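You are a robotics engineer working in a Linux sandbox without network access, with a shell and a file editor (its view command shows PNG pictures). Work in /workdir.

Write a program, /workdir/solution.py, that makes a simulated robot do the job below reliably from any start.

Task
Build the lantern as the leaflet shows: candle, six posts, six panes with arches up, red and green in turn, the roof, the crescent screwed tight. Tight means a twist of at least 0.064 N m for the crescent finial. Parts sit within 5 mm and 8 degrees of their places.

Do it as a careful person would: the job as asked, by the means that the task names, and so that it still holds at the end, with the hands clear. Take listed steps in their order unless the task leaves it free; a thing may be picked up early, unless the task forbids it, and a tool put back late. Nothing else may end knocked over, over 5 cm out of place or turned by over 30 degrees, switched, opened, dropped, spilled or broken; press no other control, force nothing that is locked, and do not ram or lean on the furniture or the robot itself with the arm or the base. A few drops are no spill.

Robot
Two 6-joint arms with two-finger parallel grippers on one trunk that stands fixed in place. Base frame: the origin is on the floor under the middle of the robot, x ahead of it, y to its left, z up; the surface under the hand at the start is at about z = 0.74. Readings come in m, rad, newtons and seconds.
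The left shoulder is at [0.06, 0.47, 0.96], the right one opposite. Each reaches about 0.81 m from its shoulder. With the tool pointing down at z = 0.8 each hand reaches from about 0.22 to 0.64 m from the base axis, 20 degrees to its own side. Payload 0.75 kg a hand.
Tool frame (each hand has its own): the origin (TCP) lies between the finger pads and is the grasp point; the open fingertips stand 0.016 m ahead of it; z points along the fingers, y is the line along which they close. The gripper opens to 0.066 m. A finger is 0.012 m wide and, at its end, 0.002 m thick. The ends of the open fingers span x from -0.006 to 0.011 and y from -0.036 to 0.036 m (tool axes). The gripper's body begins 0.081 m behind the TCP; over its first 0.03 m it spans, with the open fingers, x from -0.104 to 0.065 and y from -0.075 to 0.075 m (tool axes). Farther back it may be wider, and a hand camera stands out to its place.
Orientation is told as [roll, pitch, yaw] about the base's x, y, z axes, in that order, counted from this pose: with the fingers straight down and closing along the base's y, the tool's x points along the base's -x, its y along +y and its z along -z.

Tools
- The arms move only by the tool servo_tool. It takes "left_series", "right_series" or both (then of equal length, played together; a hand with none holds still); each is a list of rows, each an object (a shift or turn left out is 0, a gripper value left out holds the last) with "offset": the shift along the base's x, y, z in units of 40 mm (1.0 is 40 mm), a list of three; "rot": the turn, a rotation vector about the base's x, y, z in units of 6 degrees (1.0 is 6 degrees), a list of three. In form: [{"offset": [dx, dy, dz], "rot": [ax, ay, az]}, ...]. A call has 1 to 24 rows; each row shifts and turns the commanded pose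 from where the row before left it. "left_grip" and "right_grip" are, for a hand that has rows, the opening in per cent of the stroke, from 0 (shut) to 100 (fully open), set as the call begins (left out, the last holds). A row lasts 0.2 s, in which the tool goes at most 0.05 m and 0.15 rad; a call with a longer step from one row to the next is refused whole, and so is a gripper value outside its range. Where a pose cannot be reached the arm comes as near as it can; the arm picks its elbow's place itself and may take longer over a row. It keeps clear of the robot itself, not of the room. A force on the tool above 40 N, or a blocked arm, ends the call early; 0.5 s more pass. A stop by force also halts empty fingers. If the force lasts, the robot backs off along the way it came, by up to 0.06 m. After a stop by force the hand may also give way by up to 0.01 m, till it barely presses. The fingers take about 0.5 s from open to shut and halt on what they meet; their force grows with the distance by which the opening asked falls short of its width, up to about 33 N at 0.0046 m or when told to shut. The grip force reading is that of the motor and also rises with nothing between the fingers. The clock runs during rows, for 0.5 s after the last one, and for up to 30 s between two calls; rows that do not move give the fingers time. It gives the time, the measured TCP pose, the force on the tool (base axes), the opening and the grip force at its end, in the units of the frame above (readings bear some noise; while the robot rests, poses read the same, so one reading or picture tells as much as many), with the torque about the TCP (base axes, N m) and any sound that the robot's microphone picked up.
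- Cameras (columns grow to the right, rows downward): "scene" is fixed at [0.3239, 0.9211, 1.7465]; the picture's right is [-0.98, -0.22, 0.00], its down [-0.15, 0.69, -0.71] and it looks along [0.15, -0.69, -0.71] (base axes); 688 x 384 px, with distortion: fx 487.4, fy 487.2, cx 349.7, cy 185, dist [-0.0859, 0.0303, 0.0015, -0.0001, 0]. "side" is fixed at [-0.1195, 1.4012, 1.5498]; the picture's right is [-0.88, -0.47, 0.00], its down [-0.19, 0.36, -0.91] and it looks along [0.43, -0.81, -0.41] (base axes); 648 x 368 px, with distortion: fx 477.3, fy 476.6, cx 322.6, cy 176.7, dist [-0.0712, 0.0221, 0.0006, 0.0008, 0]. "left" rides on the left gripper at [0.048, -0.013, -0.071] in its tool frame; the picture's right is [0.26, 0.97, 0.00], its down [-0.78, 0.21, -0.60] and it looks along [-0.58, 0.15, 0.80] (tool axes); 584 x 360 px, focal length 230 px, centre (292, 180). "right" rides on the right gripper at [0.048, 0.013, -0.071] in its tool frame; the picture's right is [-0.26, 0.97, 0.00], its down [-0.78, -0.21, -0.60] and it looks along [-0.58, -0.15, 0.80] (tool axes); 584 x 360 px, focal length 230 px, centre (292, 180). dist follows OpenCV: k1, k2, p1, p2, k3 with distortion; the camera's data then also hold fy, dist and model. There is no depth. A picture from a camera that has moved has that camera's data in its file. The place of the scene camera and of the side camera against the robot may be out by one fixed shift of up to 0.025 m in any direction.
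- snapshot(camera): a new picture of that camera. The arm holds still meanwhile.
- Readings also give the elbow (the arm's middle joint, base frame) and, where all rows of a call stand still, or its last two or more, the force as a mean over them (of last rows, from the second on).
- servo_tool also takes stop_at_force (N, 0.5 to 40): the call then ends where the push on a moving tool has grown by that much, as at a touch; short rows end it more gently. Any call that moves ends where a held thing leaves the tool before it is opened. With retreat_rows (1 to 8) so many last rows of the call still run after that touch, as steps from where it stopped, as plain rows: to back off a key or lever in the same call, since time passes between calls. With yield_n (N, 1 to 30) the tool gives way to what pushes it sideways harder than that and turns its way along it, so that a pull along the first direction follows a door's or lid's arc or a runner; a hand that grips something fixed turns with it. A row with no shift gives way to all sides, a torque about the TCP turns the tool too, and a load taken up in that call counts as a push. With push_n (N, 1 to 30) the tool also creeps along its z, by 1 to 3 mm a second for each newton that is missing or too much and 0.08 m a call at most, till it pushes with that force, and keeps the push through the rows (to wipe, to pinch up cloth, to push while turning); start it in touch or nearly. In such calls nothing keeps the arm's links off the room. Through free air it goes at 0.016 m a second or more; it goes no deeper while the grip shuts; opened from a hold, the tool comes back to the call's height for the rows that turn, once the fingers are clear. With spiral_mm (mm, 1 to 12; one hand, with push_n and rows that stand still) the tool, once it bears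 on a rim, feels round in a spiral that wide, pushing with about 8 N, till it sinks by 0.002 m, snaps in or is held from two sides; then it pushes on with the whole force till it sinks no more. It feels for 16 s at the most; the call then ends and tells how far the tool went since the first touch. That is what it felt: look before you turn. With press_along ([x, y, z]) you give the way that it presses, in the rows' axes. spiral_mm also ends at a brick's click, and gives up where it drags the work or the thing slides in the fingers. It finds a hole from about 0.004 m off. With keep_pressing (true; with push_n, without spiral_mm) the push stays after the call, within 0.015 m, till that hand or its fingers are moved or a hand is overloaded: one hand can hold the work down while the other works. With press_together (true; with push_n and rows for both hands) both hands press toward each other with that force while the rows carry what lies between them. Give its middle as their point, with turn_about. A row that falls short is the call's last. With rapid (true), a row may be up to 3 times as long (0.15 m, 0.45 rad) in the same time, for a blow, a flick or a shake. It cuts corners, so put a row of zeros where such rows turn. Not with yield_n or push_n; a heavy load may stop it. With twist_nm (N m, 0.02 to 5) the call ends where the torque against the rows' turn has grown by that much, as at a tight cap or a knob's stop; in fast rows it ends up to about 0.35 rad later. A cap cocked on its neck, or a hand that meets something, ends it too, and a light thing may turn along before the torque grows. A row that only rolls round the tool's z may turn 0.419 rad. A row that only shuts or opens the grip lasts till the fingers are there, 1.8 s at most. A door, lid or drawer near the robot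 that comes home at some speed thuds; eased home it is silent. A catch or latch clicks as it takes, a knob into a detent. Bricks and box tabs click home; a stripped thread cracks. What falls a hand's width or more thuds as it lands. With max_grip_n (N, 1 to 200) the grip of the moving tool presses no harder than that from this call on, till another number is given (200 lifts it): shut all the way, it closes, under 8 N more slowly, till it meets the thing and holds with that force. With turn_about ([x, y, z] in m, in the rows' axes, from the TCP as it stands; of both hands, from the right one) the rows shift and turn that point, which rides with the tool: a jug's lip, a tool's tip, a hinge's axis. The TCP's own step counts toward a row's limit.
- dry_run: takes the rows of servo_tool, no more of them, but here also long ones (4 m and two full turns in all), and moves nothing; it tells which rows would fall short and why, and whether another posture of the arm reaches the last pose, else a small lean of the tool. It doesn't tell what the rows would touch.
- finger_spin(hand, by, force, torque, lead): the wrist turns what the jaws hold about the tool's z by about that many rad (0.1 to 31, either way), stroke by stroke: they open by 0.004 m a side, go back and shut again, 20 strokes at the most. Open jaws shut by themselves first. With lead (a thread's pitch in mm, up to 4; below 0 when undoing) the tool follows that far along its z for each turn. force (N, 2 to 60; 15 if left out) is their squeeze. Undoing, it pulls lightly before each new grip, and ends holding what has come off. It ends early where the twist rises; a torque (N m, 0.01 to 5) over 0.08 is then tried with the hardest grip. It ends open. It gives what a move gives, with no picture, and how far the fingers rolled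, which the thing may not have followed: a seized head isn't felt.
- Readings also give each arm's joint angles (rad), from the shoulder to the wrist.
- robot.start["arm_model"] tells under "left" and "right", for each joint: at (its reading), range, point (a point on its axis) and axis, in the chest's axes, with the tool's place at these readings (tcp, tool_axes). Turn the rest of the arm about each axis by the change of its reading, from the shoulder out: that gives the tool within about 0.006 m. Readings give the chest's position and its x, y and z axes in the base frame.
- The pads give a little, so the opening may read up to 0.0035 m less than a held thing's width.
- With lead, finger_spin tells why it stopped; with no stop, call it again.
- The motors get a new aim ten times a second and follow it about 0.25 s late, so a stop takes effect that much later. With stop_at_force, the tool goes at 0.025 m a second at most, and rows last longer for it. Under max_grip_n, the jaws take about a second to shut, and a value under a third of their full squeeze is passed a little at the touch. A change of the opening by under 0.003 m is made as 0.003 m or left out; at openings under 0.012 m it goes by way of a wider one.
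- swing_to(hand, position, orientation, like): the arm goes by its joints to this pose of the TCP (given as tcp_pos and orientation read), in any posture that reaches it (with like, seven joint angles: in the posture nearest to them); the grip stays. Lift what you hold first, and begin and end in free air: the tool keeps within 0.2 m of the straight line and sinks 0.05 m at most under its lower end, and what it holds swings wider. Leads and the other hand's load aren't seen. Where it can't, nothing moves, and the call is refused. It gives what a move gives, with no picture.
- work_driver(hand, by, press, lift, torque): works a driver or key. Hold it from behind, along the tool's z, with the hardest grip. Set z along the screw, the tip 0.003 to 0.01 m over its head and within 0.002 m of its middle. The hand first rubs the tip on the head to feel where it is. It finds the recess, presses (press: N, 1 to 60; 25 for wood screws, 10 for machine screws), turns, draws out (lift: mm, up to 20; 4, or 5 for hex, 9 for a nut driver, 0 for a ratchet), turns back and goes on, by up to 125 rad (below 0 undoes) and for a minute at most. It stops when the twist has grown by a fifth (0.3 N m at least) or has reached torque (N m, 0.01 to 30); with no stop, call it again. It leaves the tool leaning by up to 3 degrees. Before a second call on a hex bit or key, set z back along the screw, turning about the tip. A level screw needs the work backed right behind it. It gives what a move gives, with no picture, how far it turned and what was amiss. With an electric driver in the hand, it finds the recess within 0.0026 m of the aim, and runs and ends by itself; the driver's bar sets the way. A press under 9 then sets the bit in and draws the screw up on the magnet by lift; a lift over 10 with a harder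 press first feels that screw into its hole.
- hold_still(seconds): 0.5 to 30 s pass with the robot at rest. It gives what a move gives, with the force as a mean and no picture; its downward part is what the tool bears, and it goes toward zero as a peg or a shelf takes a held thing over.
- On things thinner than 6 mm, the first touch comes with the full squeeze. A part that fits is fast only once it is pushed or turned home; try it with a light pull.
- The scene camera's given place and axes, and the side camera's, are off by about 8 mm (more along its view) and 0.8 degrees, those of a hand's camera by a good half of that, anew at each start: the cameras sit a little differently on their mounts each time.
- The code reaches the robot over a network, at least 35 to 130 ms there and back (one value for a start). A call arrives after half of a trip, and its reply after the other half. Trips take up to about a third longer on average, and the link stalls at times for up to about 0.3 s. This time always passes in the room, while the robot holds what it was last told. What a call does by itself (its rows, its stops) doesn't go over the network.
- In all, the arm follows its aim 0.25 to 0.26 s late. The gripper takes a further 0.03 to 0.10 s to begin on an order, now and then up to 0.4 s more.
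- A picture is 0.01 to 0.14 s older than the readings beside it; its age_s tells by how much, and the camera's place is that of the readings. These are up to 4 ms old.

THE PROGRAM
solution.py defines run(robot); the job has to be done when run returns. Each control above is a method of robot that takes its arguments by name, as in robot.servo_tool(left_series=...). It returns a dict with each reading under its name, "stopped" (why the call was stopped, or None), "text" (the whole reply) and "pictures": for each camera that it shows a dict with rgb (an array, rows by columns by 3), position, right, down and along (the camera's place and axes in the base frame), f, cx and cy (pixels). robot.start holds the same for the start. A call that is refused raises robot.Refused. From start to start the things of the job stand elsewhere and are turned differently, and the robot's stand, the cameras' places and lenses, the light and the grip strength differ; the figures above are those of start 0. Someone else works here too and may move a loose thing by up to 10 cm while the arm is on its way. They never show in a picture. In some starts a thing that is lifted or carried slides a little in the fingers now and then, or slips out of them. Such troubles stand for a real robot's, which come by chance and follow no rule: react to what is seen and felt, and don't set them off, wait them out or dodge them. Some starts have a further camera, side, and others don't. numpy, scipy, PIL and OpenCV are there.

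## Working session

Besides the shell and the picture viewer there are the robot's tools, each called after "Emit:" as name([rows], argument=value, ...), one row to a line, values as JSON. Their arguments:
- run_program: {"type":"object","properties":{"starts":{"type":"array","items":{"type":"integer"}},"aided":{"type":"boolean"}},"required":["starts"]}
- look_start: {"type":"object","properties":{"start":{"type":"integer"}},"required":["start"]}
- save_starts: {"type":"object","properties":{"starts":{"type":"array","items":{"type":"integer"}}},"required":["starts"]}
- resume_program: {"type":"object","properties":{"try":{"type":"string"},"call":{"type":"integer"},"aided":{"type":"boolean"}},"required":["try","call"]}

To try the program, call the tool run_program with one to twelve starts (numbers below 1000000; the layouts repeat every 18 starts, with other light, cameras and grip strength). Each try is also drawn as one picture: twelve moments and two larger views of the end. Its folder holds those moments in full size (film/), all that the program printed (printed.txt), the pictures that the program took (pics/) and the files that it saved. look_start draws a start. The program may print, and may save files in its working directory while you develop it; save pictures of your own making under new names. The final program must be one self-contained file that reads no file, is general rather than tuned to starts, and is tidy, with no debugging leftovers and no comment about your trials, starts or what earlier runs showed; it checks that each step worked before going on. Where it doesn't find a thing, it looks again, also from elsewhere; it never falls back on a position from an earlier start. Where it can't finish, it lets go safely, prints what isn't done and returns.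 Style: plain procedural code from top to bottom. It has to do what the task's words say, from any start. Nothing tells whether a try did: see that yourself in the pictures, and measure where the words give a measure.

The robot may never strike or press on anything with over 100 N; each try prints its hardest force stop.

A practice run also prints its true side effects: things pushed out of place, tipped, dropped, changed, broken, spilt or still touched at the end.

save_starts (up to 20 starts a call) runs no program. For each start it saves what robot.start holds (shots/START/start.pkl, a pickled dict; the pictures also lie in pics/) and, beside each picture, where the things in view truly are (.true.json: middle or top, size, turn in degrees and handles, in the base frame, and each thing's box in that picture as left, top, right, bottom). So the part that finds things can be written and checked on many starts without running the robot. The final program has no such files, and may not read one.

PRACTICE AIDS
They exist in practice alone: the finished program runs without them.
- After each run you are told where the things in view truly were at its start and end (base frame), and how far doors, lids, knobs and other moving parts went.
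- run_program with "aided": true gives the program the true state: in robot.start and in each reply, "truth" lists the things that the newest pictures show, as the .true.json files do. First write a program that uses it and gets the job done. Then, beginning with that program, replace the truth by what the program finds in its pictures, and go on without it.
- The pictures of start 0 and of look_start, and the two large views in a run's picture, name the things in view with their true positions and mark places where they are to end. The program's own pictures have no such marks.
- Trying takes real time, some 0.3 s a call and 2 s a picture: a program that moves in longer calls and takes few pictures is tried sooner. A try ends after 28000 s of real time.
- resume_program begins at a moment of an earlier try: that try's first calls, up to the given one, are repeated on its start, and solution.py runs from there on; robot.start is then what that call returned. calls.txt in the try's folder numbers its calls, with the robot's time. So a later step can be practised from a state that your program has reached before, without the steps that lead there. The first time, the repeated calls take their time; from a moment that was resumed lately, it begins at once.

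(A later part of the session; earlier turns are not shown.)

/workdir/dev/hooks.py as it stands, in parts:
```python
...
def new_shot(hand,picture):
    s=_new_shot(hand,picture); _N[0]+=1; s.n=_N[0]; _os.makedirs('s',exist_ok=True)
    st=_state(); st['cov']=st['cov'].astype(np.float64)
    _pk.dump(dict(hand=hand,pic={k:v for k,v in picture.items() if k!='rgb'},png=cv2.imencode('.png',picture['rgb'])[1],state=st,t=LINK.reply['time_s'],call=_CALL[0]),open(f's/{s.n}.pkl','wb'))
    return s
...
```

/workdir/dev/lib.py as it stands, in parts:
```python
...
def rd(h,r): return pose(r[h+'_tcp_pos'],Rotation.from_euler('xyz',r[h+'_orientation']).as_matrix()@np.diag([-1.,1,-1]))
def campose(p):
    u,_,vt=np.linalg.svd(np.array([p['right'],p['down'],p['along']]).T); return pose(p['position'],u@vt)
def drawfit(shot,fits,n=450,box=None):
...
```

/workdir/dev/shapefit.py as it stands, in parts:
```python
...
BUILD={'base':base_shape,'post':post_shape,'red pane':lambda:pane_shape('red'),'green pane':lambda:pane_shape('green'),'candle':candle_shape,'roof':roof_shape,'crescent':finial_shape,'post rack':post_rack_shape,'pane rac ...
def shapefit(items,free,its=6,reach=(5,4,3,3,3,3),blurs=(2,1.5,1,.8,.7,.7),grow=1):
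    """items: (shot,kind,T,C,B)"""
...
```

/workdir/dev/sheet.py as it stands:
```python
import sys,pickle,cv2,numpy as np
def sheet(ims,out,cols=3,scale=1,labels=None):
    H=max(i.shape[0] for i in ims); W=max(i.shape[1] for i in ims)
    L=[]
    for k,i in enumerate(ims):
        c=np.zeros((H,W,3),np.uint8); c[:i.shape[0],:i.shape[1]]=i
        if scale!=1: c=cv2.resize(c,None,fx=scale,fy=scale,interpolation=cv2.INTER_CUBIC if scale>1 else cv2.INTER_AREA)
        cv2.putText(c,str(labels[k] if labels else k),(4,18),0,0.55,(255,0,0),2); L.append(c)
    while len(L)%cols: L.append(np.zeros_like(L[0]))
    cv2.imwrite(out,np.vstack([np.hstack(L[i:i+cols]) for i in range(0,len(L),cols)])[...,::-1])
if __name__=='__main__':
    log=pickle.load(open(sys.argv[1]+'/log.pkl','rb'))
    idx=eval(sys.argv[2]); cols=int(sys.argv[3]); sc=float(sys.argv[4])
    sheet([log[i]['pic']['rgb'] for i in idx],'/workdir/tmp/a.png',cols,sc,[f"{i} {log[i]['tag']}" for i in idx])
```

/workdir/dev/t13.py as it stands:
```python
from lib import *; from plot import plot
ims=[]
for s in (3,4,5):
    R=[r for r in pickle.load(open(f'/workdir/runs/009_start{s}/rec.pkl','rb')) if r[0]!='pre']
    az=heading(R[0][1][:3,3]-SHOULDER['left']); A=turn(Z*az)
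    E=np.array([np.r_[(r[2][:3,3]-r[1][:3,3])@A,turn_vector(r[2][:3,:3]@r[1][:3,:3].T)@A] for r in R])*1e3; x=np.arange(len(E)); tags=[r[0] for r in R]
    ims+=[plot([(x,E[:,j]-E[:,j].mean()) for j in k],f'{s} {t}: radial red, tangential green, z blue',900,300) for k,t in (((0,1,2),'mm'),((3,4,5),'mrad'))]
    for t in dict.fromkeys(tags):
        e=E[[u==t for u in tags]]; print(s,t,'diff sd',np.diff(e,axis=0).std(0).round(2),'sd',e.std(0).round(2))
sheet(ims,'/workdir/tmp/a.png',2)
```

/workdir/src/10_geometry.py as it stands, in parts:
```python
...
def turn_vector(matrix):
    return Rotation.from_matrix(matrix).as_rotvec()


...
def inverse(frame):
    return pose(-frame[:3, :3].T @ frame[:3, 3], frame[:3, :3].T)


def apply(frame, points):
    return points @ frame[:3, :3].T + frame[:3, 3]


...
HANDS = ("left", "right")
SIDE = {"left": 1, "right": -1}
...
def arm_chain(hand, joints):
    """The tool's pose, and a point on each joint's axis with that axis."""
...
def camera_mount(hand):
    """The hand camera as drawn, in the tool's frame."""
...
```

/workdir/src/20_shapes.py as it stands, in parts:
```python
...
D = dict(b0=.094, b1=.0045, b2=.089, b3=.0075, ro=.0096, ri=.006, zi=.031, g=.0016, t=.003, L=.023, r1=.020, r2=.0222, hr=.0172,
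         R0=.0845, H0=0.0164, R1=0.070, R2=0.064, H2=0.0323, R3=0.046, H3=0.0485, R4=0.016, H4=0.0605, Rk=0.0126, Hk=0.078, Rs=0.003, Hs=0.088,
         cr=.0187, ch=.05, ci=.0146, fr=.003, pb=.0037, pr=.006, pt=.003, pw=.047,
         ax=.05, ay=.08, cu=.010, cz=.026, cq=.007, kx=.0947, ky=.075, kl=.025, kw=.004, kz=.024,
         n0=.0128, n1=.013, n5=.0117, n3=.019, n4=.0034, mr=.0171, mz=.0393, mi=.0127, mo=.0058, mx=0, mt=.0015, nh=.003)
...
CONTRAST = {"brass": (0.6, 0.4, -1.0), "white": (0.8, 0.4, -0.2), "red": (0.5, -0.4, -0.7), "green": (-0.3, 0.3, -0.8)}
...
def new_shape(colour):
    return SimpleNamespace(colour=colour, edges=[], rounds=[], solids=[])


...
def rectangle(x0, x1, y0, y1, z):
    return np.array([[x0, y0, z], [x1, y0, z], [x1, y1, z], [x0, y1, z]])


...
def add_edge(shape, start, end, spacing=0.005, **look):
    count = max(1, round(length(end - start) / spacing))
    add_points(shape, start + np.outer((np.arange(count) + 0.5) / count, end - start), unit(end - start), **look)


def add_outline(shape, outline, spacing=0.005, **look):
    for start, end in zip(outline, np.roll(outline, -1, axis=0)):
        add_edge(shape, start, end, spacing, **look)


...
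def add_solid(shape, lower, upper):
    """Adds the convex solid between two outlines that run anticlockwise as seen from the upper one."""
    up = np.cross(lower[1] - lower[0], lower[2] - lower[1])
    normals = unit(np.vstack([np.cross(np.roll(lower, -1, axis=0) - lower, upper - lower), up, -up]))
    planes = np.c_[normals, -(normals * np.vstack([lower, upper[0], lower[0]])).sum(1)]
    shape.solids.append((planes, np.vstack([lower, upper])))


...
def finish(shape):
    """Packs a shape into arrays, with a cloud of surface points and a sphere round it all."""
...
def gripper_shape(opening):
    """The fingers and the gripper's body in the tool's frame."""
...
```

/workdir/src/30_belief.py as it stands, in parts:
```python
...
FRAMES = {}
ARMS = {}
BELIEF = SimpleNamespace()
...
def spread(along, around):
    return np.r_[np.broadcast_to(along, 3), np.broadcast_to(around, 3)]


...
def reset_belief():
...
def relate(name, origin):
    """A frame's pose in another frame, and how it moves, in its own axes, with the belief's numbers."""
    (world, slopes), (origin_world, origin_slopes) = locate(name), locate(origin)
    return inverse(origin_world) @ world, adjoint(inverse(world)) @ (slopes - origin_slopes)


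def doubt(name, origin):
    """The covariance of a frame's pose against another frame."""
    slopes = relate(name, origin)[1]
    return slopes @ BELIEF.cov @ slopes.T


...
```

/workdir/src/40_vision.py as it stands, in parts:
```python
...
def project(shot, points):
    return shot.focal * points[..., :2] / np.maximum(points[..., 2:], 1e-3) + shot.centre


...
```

Emit:
run_program(starts=[3,4,5])

```text
start 3: the program ran to its end; ended at 126 s after 105 calls; force stops 0; side effects: none; picture: runs/009_start3/film.png
truly, at the start (base frame, m): lantern base middle [0.483, -0.008, 0.768], turned -91.0 degrees; battery candle middle [0.309, 0.048, 0.785], turned 37.0 degrees; brass post middle [0.312, 0.284, 0.817], turned -91.0 degrees; red pane middle [0.339, -0.203, 0.816], turned -91.0 degrees; brass post middle [0.311, 0.224, 0.817], turned -91.0 degrees; green pane middle [0.414, -0.204, 0.816], turned -91.0 degrees; brass post middle [0.31, 0.164, 0.817], turned -91.0 degrees; red pane middle [0.489, -0.205, 0.816], turned -91.0 degrees; brass post middle [0.372, 0.284, 0.817], turned -91.0 degrees; green pane middle [0.338, -0.288, 0.816], turned -91.0 degrees; brass post middle [0.371, 0.224, 0.817], turned -91.0 degrees; red pane middle [0.413, -0.289, 0.816], turned -91.0 degrees; brass post middle [0.37, 0.164, 0.817], turned -91.0 degrees; green pane middle [0.488, -0.29, 0.816], turned -91.0 degrees; lantern roof middle [0.544, 0.173, 0.796], turned -180.0 degrees; crescent finial middle [0.412, -0.135, 0.761], turned 14.0 degrees
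truly, at the end (base frame, m): lantern base middle [0.483, -0.008, 0.768], turned -91.0 degrees; battery candle middle [0.309, 0.048, 0.785], turned 37.0 degrees; brass post middle [0.312, 0.284, 0.817], turned -91.0 degrees; red pane middle [0.339, -0.203, 0.816], turned -91.0 degrees; brass post middle [0.311, 0.224, 0.817], turned -91.0 degrees; green pane middle [0.414, -0.204, 0.816], turned -91.0 degrees; brass post middle [0.31, 0.164, 0.817], turned -91.0 degrees; red pane middle [0.489, -0.205, 0.816], turned -91.0 degrees; brass post middle [0.372, 0.284, 0.817], turned -91.0 degrees; green pane middle [0.338, -0.288, 0.816], turned -91.0 degrees; brass post middle [0.371, 0.224, 0.817], turned -91.0 degrees; red pane middle [0.413, -0.289, 0.816], turned -91.0 degrees; brass post middle [0.37, 0.164, 0.817], turned -91.0 degrees; green pane middle [0.488, -0.29, 0.816], turned -91.0 degrees; lantern roof middle [0.544, 0.173, 0.796], turned -180.0 degrees; crescent finial middle [0.412, -0.135, 0.761], turned 14.0 degrees

start 4: the program ran to its end; ended at 124 s after 105 calls; force stops 0; side effects: none; picture: runs/009_start4/film.png
truly, at the start (base frame, m): lantern base middle [0.551, 0.004, 0.768], turned 154.0 degrees; battery candle middle [0.382, 0.103, 0.785], turned 132.0 degrees; brass post middle [0.334, 0.328, 0.817], turned -90.0 degrees; red pane middle [0.367, -0.16, 0.816], turned -90.0 degrees; brass post middle [0.334, 0.268, 0.817], turned -90.0 degrees; green pane middle [0.442, -0.16, 0.816], turned -90.0 degrees; brass post middle [0.334, 0.208, 0.817], turned -90.0 degrees; red pane middle [0.517, -0.16, 0.816], turned -90.0 degrees; brass post middle [0.394, 0.328, 0.817], turned -90.0 degrees; green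 pane middle [0.367, -0.245, 0.816], turned -90.0 degrees; brass post middle [0.394, 0.268, 0.817], turned -90.0 degrees; red pane middle [0.442, -0.245, 0.816], turned -90.0 degrees; brass post middle [0.394, 0.208, 0.817], turned -90.0 degrees; green pane middle [0.517, -0.245, 0.816], turned -90.0 degrees; lantern roof middle [0.536, 0.334, 0.796], turned -78.0 degrees; crescent finial middle [0.353, -0.07, 0.761], turned -177.0 degrees
truly, at the end (base frame, m): lantern base middle [0.551, 0.004, 0.768], turned 154.0 degrees; battery candle middle [0.382, 0.103, 0.785], turned 132.0 degrees; brass post middle [0.334, 0.328, 0.817], turned -90.0 degrees; red pane middle [0.367, -0.16, 0.816], turned -90.0 degrees; brass post middle [0.334, 0.268, 0.817], turned -90.0 degrees; green pane middle [0.442, -0.16, 0.816], turned -90.0 degrees; brass post middle [0.334, 0.208, 0.817], turned -90.0 degrees; red pane middle [0.517, -0.16, 0.816], turned -90.0 degrees; brass post middle [0.394, 0.328, 0.817], turned -90.0 degrees; green pane middle [0.367, -0.245, 0.816], turned -90.0 degrees; brass post middle [0.394, 0.268, 0.817], turned -90.0 degrees; red pane middle [0.442, -0.245, 0.816], turned -90.0 degrees; brass post middle [0.394, 0.208, 0.817], turned -90.0 degrees; green pane middle [0.517, -0.245, 0.816], turned -90.0 degrees; lantern roof middle [0.536, 0.334, 0.796], turned -78.0 degrees; crescent finial middle [0.353, -0.07, 0.761], turned -177.0 degrees

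start 5: the program ran to its end; ended at 121 s after 99 calls; force stops 0; side effects: none; picture: runs/009_start5/film.png
truly, at the start (base frame, m): lantern base middle [0.528, 0.005, 0.768], turned -177.0 degrees; battery candle middle [0.381, 0.125, 0.785], turned 152.0 degrees; brass post middle [0.345, 0.34, 0.817], turned -90.0 degrees; red pane middle [0.378, -0.148, 0.816], turned -90.0 degrees; brass post middle [0.345, 0.28, 0.817], turned -90.0 degrees; green pane middle [0.453, -0.148, 0.816], turned -90.0 degrees; brass post middle [0.345, 0.22, 0.817], turned -90.0 degrees; red pane middle [0.528, -0.147, 0.816], turned -90.0 degrees; brass post middle [0.405, 0.34, 0.817], turned -90.0 degrees; green pane middle [0.378, -0.233, 0.816], turned -90.0 degrees; brass post middle [0.405, 0.28, 0.817], turned -90.0 degrees; red pane middle [0.453, -0.233, 0.816], turned -90.0 degrees; brass post middle [0.405, 0.22, 0.817], turned -90.0 degrees; green pane middle [0.528, -0.232, 0.816], turned -90.0 degrees; lantern roof middle [0.547, 0.25, 0.796], turned 97.0 degrees; crescent finial middle [0.351, -0.035, 0.761], turned 48.0 degrees
truly, at the end (base frame, m): lantern base middle [0.528, 0.005, 0.768], turned -177.0 degrees; battery candle middle [0.381, 0.125, 0.785], turned 152.0 degrees; brass post middle [0.345, 0.34, 0.817], turned -90.0 degrees; red pane middle [0.378, -0.148, 0.816], turned -90.0 degrees; brass post middle [0.345, 0.28, 0.817], turned -90.0 degrees; green pane middle [0.453, -0.148, 0.816], turned -90.0 degrees; brass post middle [0.345, 0.22, 0.817], turned -90.0 degrees; red pane middle [0.528, -0.147, 0.816], turned -90.0 degrees; brass post middle [0.405, 0.34, 0.817], turned -90.0 degrees; green pane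 middle [0.378, -0.233, 0.816], turned -90.0 degrees; brass post middle [0.405, 0.28, 0.817], turned -90.0 degrees; red pane middle [0.453, -0.233, 0.816], turned -90.0 degrees; brass post middle [0.405, 0.22, 0.817], turned -90.0 degrees; green pane middle [0.528, -0.232, 0.816], turned -90.0 degrees; lantern roof middle [0.547, 0.25, 0.796], turned 97.0 degrees; crescent finial middle [0.351, -0.035, 0.761], turned 48.0 degrees
```

```bash
cd /workdir; python3 dev/t13.py
```

```text
3 (0.0003, 1) diff sd [0.16 0.11 0.32 0.64 1.1  0.45] sd [0.19 0.13 0.38 0.66 1.01 0.8 ]
3 (0.001, 1) diff sd [0.33 0.11 1.03 0.63 1.78 0.09] sd [0.64 0.13 0.82 0.54 1.35 0.07]
3 (0.003, 1) diff sd [0.4  0.13 0.9  1.03 2.09 0.09] sd [0.39 0.16 1.84 0.71 3.58 0.12]
3 (0.003, 4) diff sd [0.47 0.13 1.39 1.31 2.54 0.56] sd [0.52 0.16 1.44 0.88 2.97 0.92]
3 (0.008, 1) diff sd [0.46 0.12 0.97 1.07 2.42 1.07] sd [0.99 0.24 3.68 0.76 5.86 2.12]
3 (0.008, 4) diff sd [0.7  0.08 1.46 0.52 3.3  0.63] sd [0.63 0.14 2.8  0.48 5.75 0.62]
4 (0.0003, 1) diff sd [0.15 0.26 0.26 0.34 0.7  0.04] sd [0.28 0.46 1.34 0.48 2.15 0.09]
4 (0.001, 1) diff sd [0.29 0.58 0.37 0.43 0.89 0.04] sd [0.76 0.53 0.67 0.57 1.61 0.05]
4 (0.003, 1) diff sd [0.2  0.51 0.34 0.6  1.19 0.44] sd [0.33 0.77 0.52 0.53 2.25 0.57]
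4 (0.003, 4) diff sd [0.2  0.91 0.42 0.67 0.71 0.69] sd [0.29 0.82 0.75 0.5  1.1  0.59]
4 (0.008, 1) diff sd [0.38 0.74 0.47 0.79 0.93 1.  ] sd [0.41 0.5  0.44 0.77 0.81 0.5 ]
4 (0.008, 4) diff sd [0.33 0.73 0.75 0.71 1.51 0.48] sd [0.75 0.42 1.64 1.68 3.45 0.53]
5 (0.0003, 1) diff sd [0.18 0.47 0.24 1.74 1.6  2.13] sd [0.63 0.53 0.35 1.2  1.77 2.44]
5 (0.001, 1) diff sd [0.3  0.36 0.22 2.02 1.68 4.07] sd [0.26 0.38 1.75 1.76 2.81 2.44]
5 (0.003, 1) diff sd [0.16 0.53 0.19 2.94 0.98 4.37] sd [0.36 0.57 0.49 1.58 0.83 3.21]
5 (0.003, 4) diff sd [0.46 0.31 0.64 2.39 2.28 2.53] sd [0.31 0.49 1.92 2.24 3.77 2.14]
5 (0.008, 1) diff sd [0.5  0.43 0.86 3.27 3.94 3.06] sd [0.46 0.47 1.42 1.9  4.13 2.2 ]
5 (0.008, 4) diff sd [0.21 0.67 0.81 2.68 1.55 3.54] sd [0.7  0.62 2.19 2.53 3.53 3.11]
```

View /workdir/tmp/a.png

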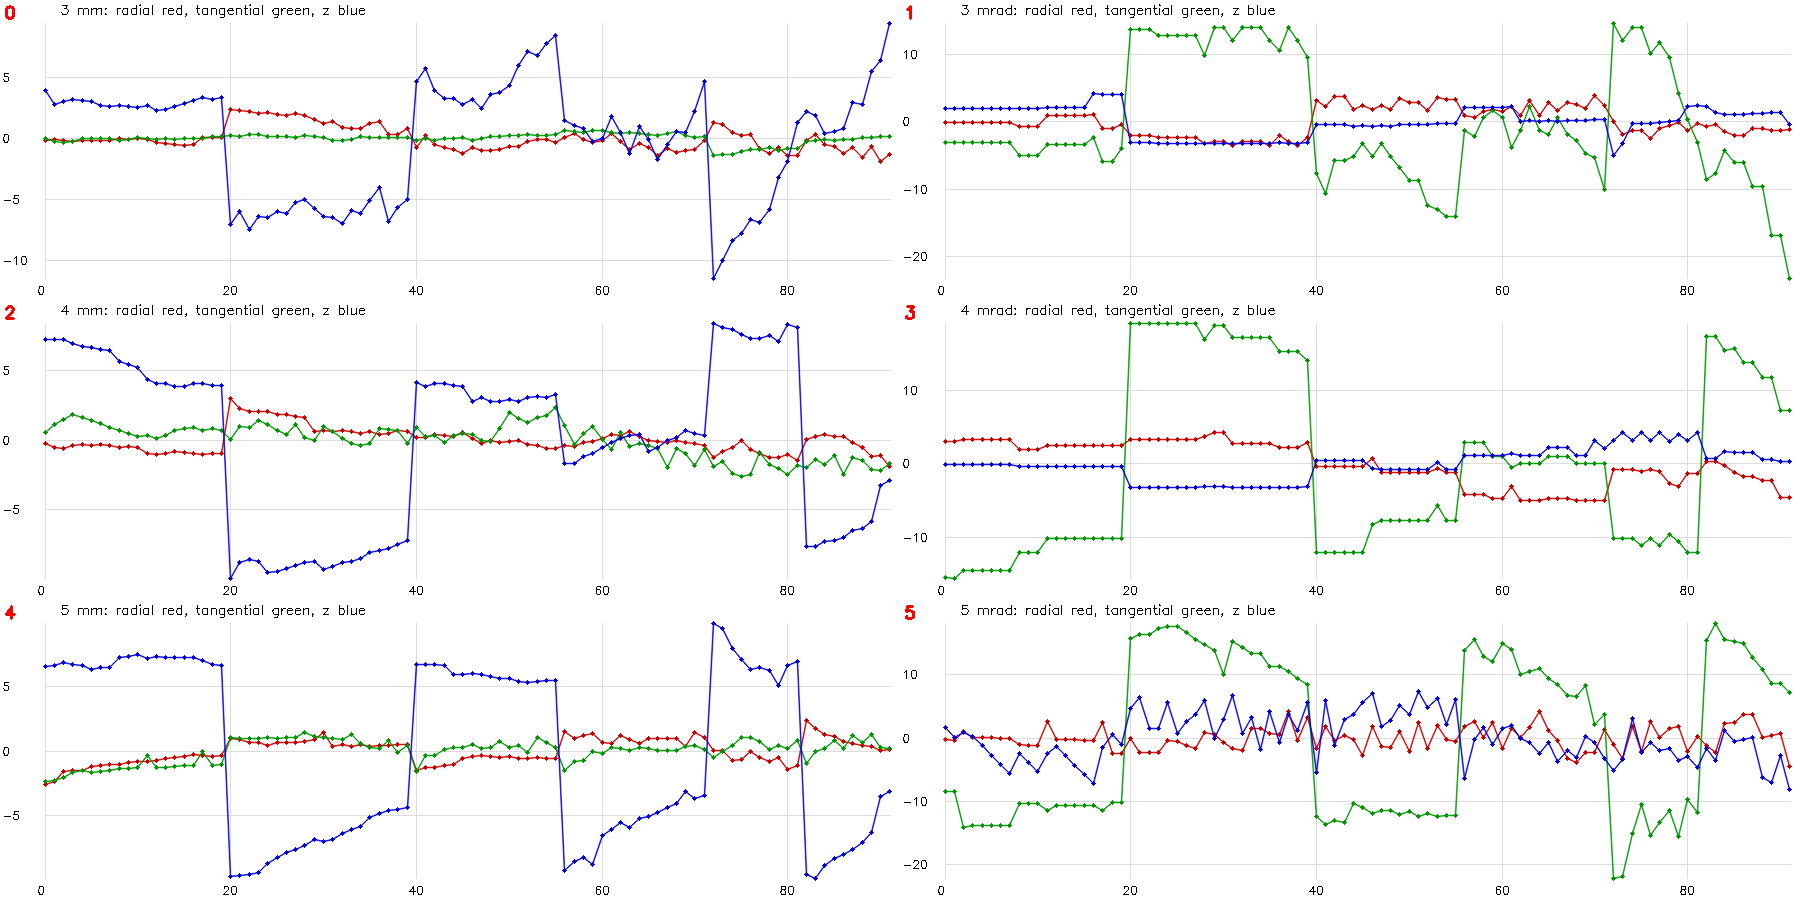

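```bash
cd /workdir; cat >> dev/lib.py <<'E'
def load(run,n,restore=True):
    d=pickle.load(open(f'/workdir/runs/{run}/s/{n}.pkl','rb')); s=d['state']; d['pic']['rgb']=cv2.imdecode(d['png'],1)
    if not hasattr(BELIEF,'random'): reset_belief()
    FRAMES.clear(); FRAMES.update(s['FRAMES']); ARMS.clear(); ARMS.update(s['ARMS']); BELIEF.cov=s['cov']
    if s.get('JOB') is not None: JOB.__dict__.update(s['JOB'].__dict__)
    shot=new_shot(d['hand'],d['pic']); shot.hand=d['hand']; shot.t=d['t']; return shot
def wire(shot,shape,T,im,s=1,col=(0,255,0)):
    for _,e in shape.solids:
        lo,up=np.split(e,2)
        for a,b in zip(np.vstack([lo,lo,up]),np.vstack([up,np.roll(lo,1,0),np.roll(up,1,0)])):
            P=apply(T,np.linspace(a,b,30)); P=P[P[:,2]>.012]
            if len(P)>1: cv2.polylines(im,[(((project(shot,P)+.5)*s-.5)*16).astype(np.int32)],0,col,1,cv2.LINE_AA,4)
    return im
E
cat > dev/t14.py <<'E'
from lib import *
ims=[]
for n in (11,13,17,18,21,24,25,26,28):
    s=load('007_start3',n); im=(255*(s.rgb/255)**.6).astype(np.uint8); h=s.hand if n<25 else 'left'
    ims.append(wire(s,gripper_shape(ARMS[h].opening),relate(h,s.camera)[0],im))
sheet(ims,'/workdir/tmp/a.png',3)
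E
python3 dev/t14.py
```

```text
(no output)
```

View /workdir/tmp/a.png

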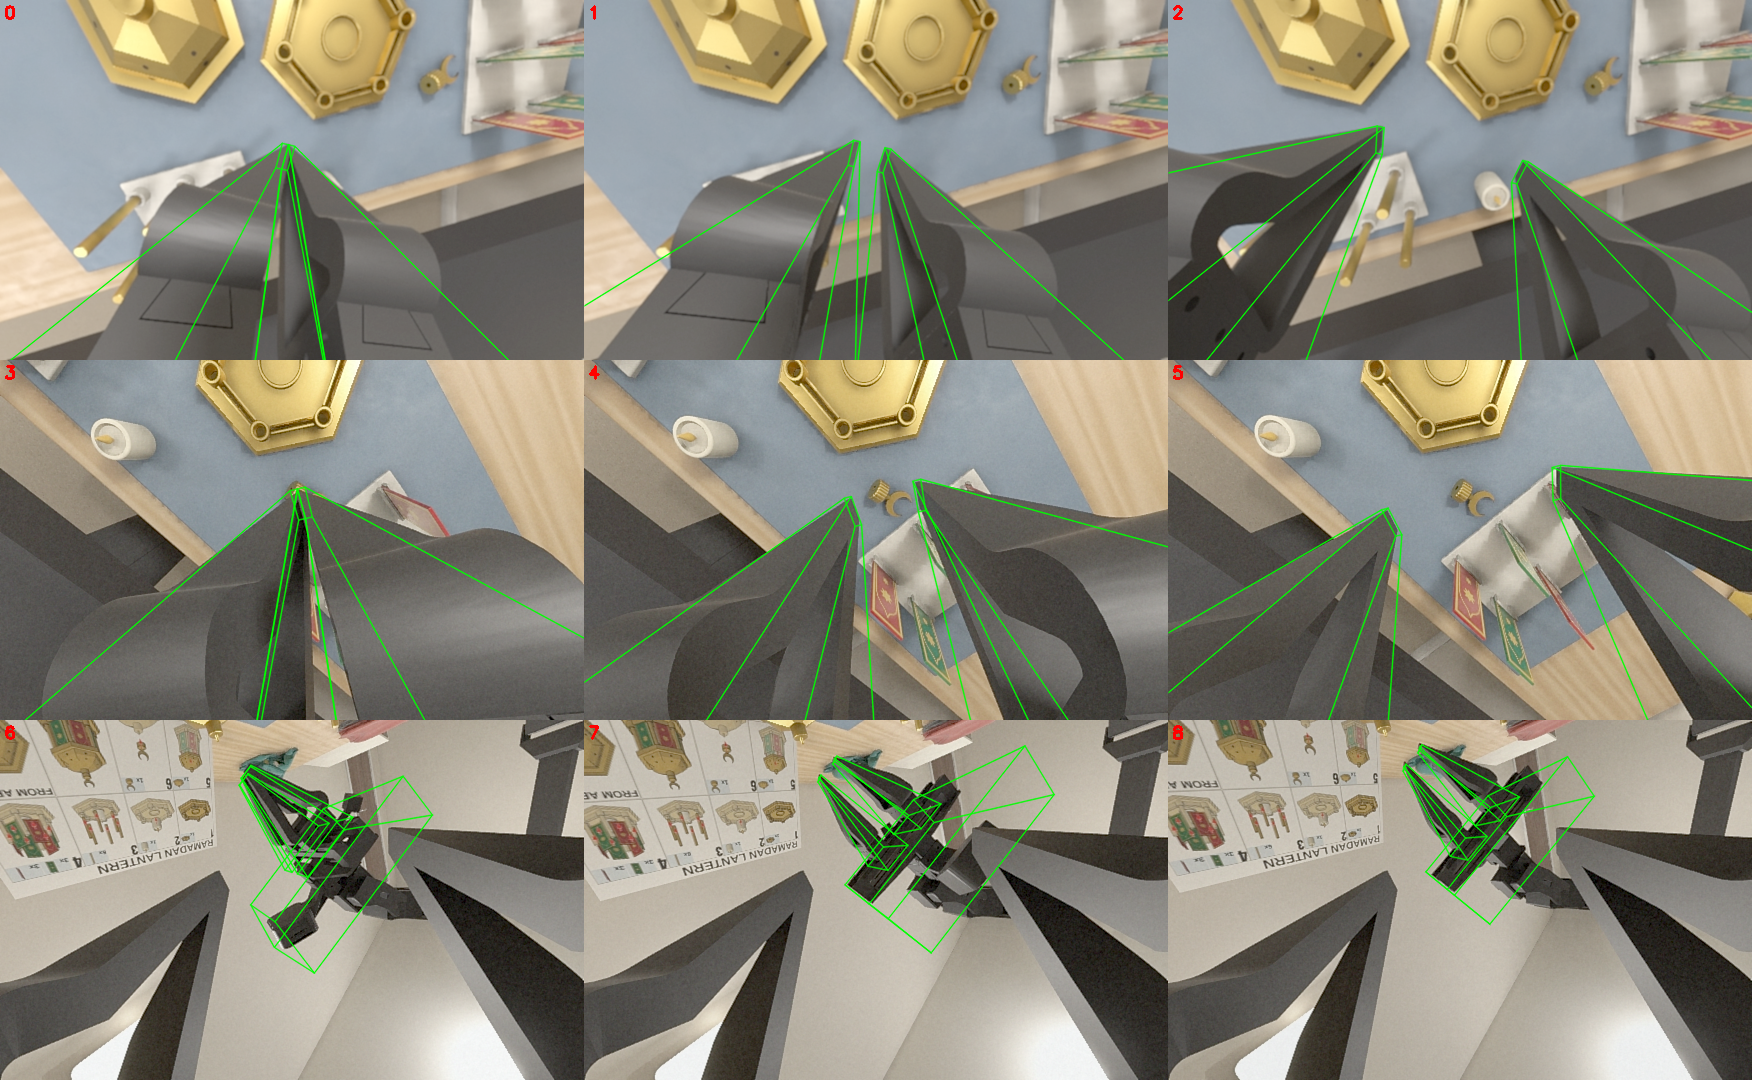

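```bash
cd /workdir; cat > dev/t14.py <<'E'
from lib import *
ims=[]
for n in (25,27,28):
    s=load('007_start3',n); im=cv2.resize((255*(s.rgb/255)**.55).astype(np.uint8),None,fx=3,fy=3,interpolation=cv2.INTER_CUBIC); T=relate('left',s.camera)[0]
    def pt(p,c,r=2):
        u=(project(s,apply(T,np.array(p)))+.5)*3-.5; cv2.circle(im,tuple(u.round().astype(int)),r,c,-1)
    for a in np.arange(-.12,.121,.02):
        for z in np.arange(-.2,.021,.02):
            pt((a,0,z) if n!=28 else (0,a,z),(255,0,0) if abs(a)<1e-6 or abs(z)<1e-6 or abs(z+.1)<1e-6 else (0,255,0) if a>0 else (0,160,255))
    print(n,inverse(T)[:3,3])
    ims.append(im[0:780,600:1300])
sheet(ims,'/workdir/tmp/a.png',3,.9)
E
python3 dev/t14.py
```

```text
25 [-0.0689 -0.239  -0.0069]
27 [ 0.0369  0.2451 -0.005 ]
28 [ 0.2466 -0.0751 -0.0168]
```

View /workdir/tmp/a.png

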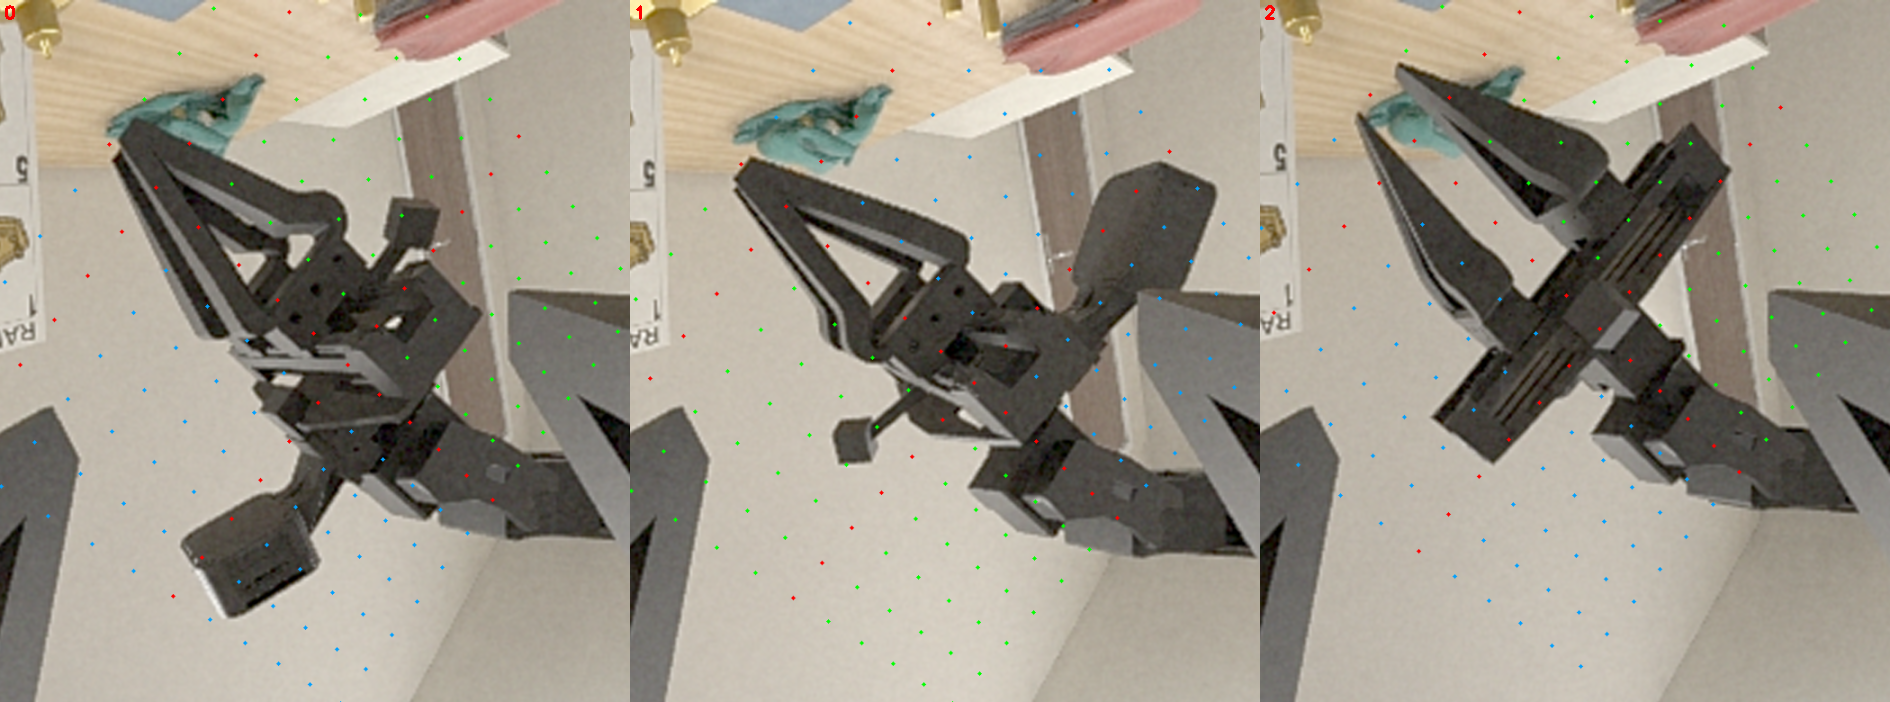

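```bash
cd /workdir; cat > dev/t15.py <<'E'
from shapefit import *
D.update(a=-.006,b=.0065,c=.0025,d=-.024,e=.028,f=.003,g=.024,i=.016,j=.0001,k=.003,l=.024)
CONTRAST['dark']=(-.5,-.5,-.5)
def fing(o):
    s=new_shape('dark'); y=o/2
    for m in (1,-1):
        lo=np.array([[D['d'],y+D['k'],-.05],[D['e'],y+D['f'],-.05],[D['e'],y+D['g'],-.05],[D['d'],y+D['l'],-.05]]); up=rectangle(D['a'],D['b'],y+D['j'],y+D['c'],D['i'])
        lo,up=[(v*(1,m,1))[::m] for v in (lo,up)]; add_solid(s,lo,up); add_outline(s,up,.001)
        for p,q in zip(lo,up): add_edge(s,p*.7+q*.3,q,.002)
    return finish(s)
it=[]
for n in range(11,25):
    s=load('007_start3',n); o=round(ARMS[s.hand].opening,4); BUILD[o]=lambda o=o:fing(o); it.append((s,o,relate(s.hand,s.camera)[0],doubt(s.hand,s.camera),[]))
for run in ('V5','V10'):
    for v in pickle.load(open(f'/workdir/tmp/{run}.pkl','rb'))[::11]: BUILD[.066]=lambda:fing(.066); it.append((v['shot'],.066,v['tool'],np.diag(spread(.0005,.004)**2),[]))
F=shapefit(it,list('abcdefgijkl'),its=8,reach=(9,6,4,3,3,3),blurs=(4,3,2,1,.7,.7))
print(np.round([f.step*1e3 for f in F],1)[[3,6,10,13,14,19,20,25]])
sheet([drawfit(it[i][0],[F[i]],600,(100,80,484,360)) for i in (2,6,9,13,15,24)],'/workdir/tmp/a.png',3)
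E
python3 dev/t15.py
```

```text
a=-0.00152, b=0.00875, c=0.00009, d=-0.02483, e=0.02145, f=0.00554, g=0.03103, i=0.01590, j=0.00004, k=0.00637, l=0.00632 q [0.67 0.74 0.77] 26
[[ 0.4 -0.3 -1.1 -1.  -0.3  5.2]
 [ 0.  -0.3 -0.7 -1.3 -0.3  2.6]
 [ 0.1  0.6 -2.3  0.9 -0.5  0.1]
 [-0.1  0.6 -2.2  1.  -0.7 -0.8]
 [-0.1 -0.3 -1.4 -4.2 -0.4  5.5]
 [-0.5  0.2 -0.2  2.2 -3.  -1.9]
 [-0.1 -0.5  1.7 -2.2 -1.   5. ]
 [-0.2  0.2 -0.3  1.1 -1.3  4. ]]
```

View /workdir/tmp/a.png

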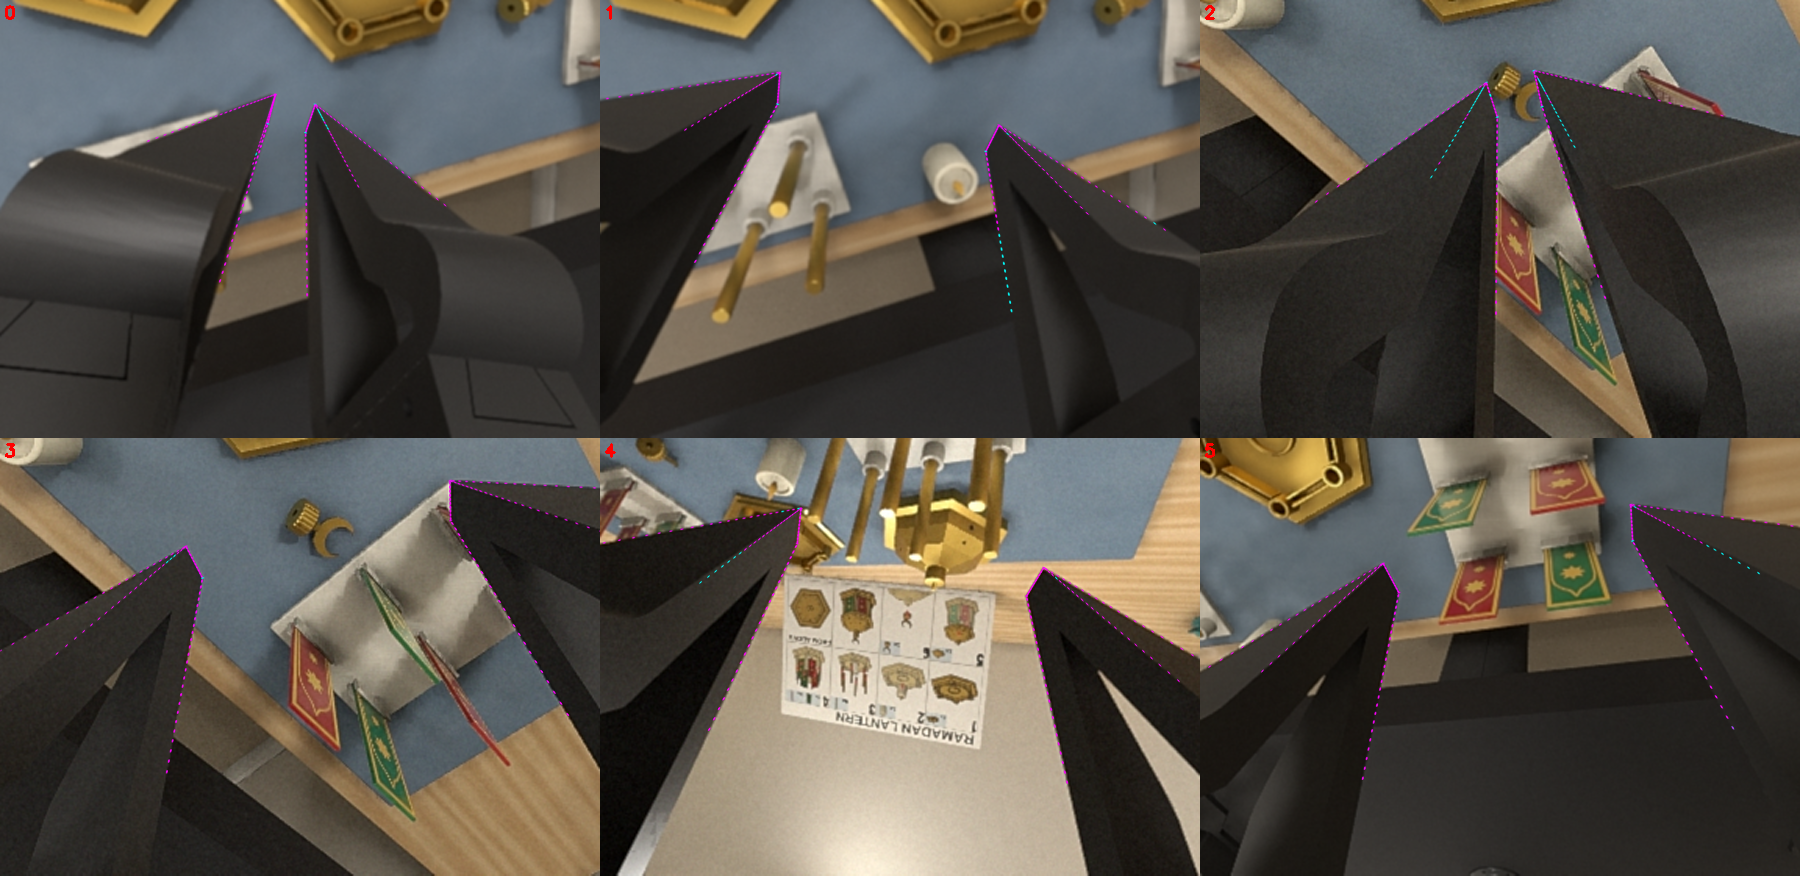

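```bash
cd /workdir; cat > dev/t16.py <<'E'
from lib import *
def jr(h,r):
    q=np.array(r[h+'_joint angles'])[[0,1,3,4,5,6]]; q[[0,3,5]]*=-SIDE[h]; return q
for run in ['004_start7','004_start9','004_start3']:
  log=pickle.load(open(f'/workdir/runs/{run}/log.pkl','rb'))
  for h in HANDS:
    L=[e for e in log if e['cam']==h]
    A={'cam':[campose(e['pic'])@inverse(camera_mount(h)) for e in L],'tcp':[rd(h,e['r']) for e in L],'jnt':[arm_chain(h,jr(h,e['r']))[0] for e in L]}
    for a,b in (('tcp','jnt'),('cam','jnt'),('cam','tcp')):
        E=np.array([np.r_[x[:3,3]-y[:3,3],turn_vector(y[:3,:3].T@x[:3,:3])] for x,y in zip(A[a],A[b])])*1e3
        print(run,h,a,b,E.mean(0).round(2),E.std(0).round(2))
E
python3 dev/t16.py | head -12
```

```text
004_start7 left tcp jnt [-0.29  0.29  0.1   0.29 -0.61 -0.74] [0.34 0.27 0.41 1.04 0.99 1.05]
004_start7 left cam jnt [ 0.85 -0.35 -0.17  0.53 -1.02 -2.23] [0.28 0.26 0.41 1.09 1.06 0.85]
004_start7 left cam tcp [ 1.13 -0.63 -0.27  0.24 -0.41 -1.49] [0.15 0.16 0.18 0.96 0.8  0.66]
004_start7 right tcp jnt [-0.15 -0.28  0.2  -0.37 -0.68  1.03] [0.29 0.24 0.39 1.04 0.92 1.16]
004_start7 right cam jnt [-1.51 -0.94 -0.03 -0.23 -0.33 -0.4 ] [0.33 0.23 0.44 1.1  1.06 0.86]
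004_start7 right cam tcp [-1.35 -0.66 -0.24  0.15  0.35 -1.43] [0.17 0.16 0.17 1.07 0.98 0.63]
004_start9 left tcp jnt [-0.23  0.21  0.02 -0.33 -0.74 -0.84] [0.4  0.23 0.34 0.99 0.97 0.99]
004_start9 left cam jnt [-1.1   0.18 -0.22  0.48 -0.91 -1.98] [0.32 0.23 0.35 1.29 1.14 0.81]
004_start9 left cam tcp [-0.87 -0.03 -0.24  0.8  -0.17 -1.14] [0.2  0.17 0.18 1.14 1.28 0.68]
004_start9 right tcp jnt [-0.23 -0.3   0.15  0.1  -1.16  0.86] [0.29 0.3  0.32 1.02 0.98 0.96]
004_start9 right cam jnt [ 0.26  0.46 -0.05  0.1  -0.17 -0.2 ] [0.32 0.27 0.32 1.5  1.17 0.82]
004_start9 right cam tcp [ 0.49  0.76 -0.2   0.    0.99 -1.06] [0.16 0.17 0.16 1.37 1.1  0.66]
```

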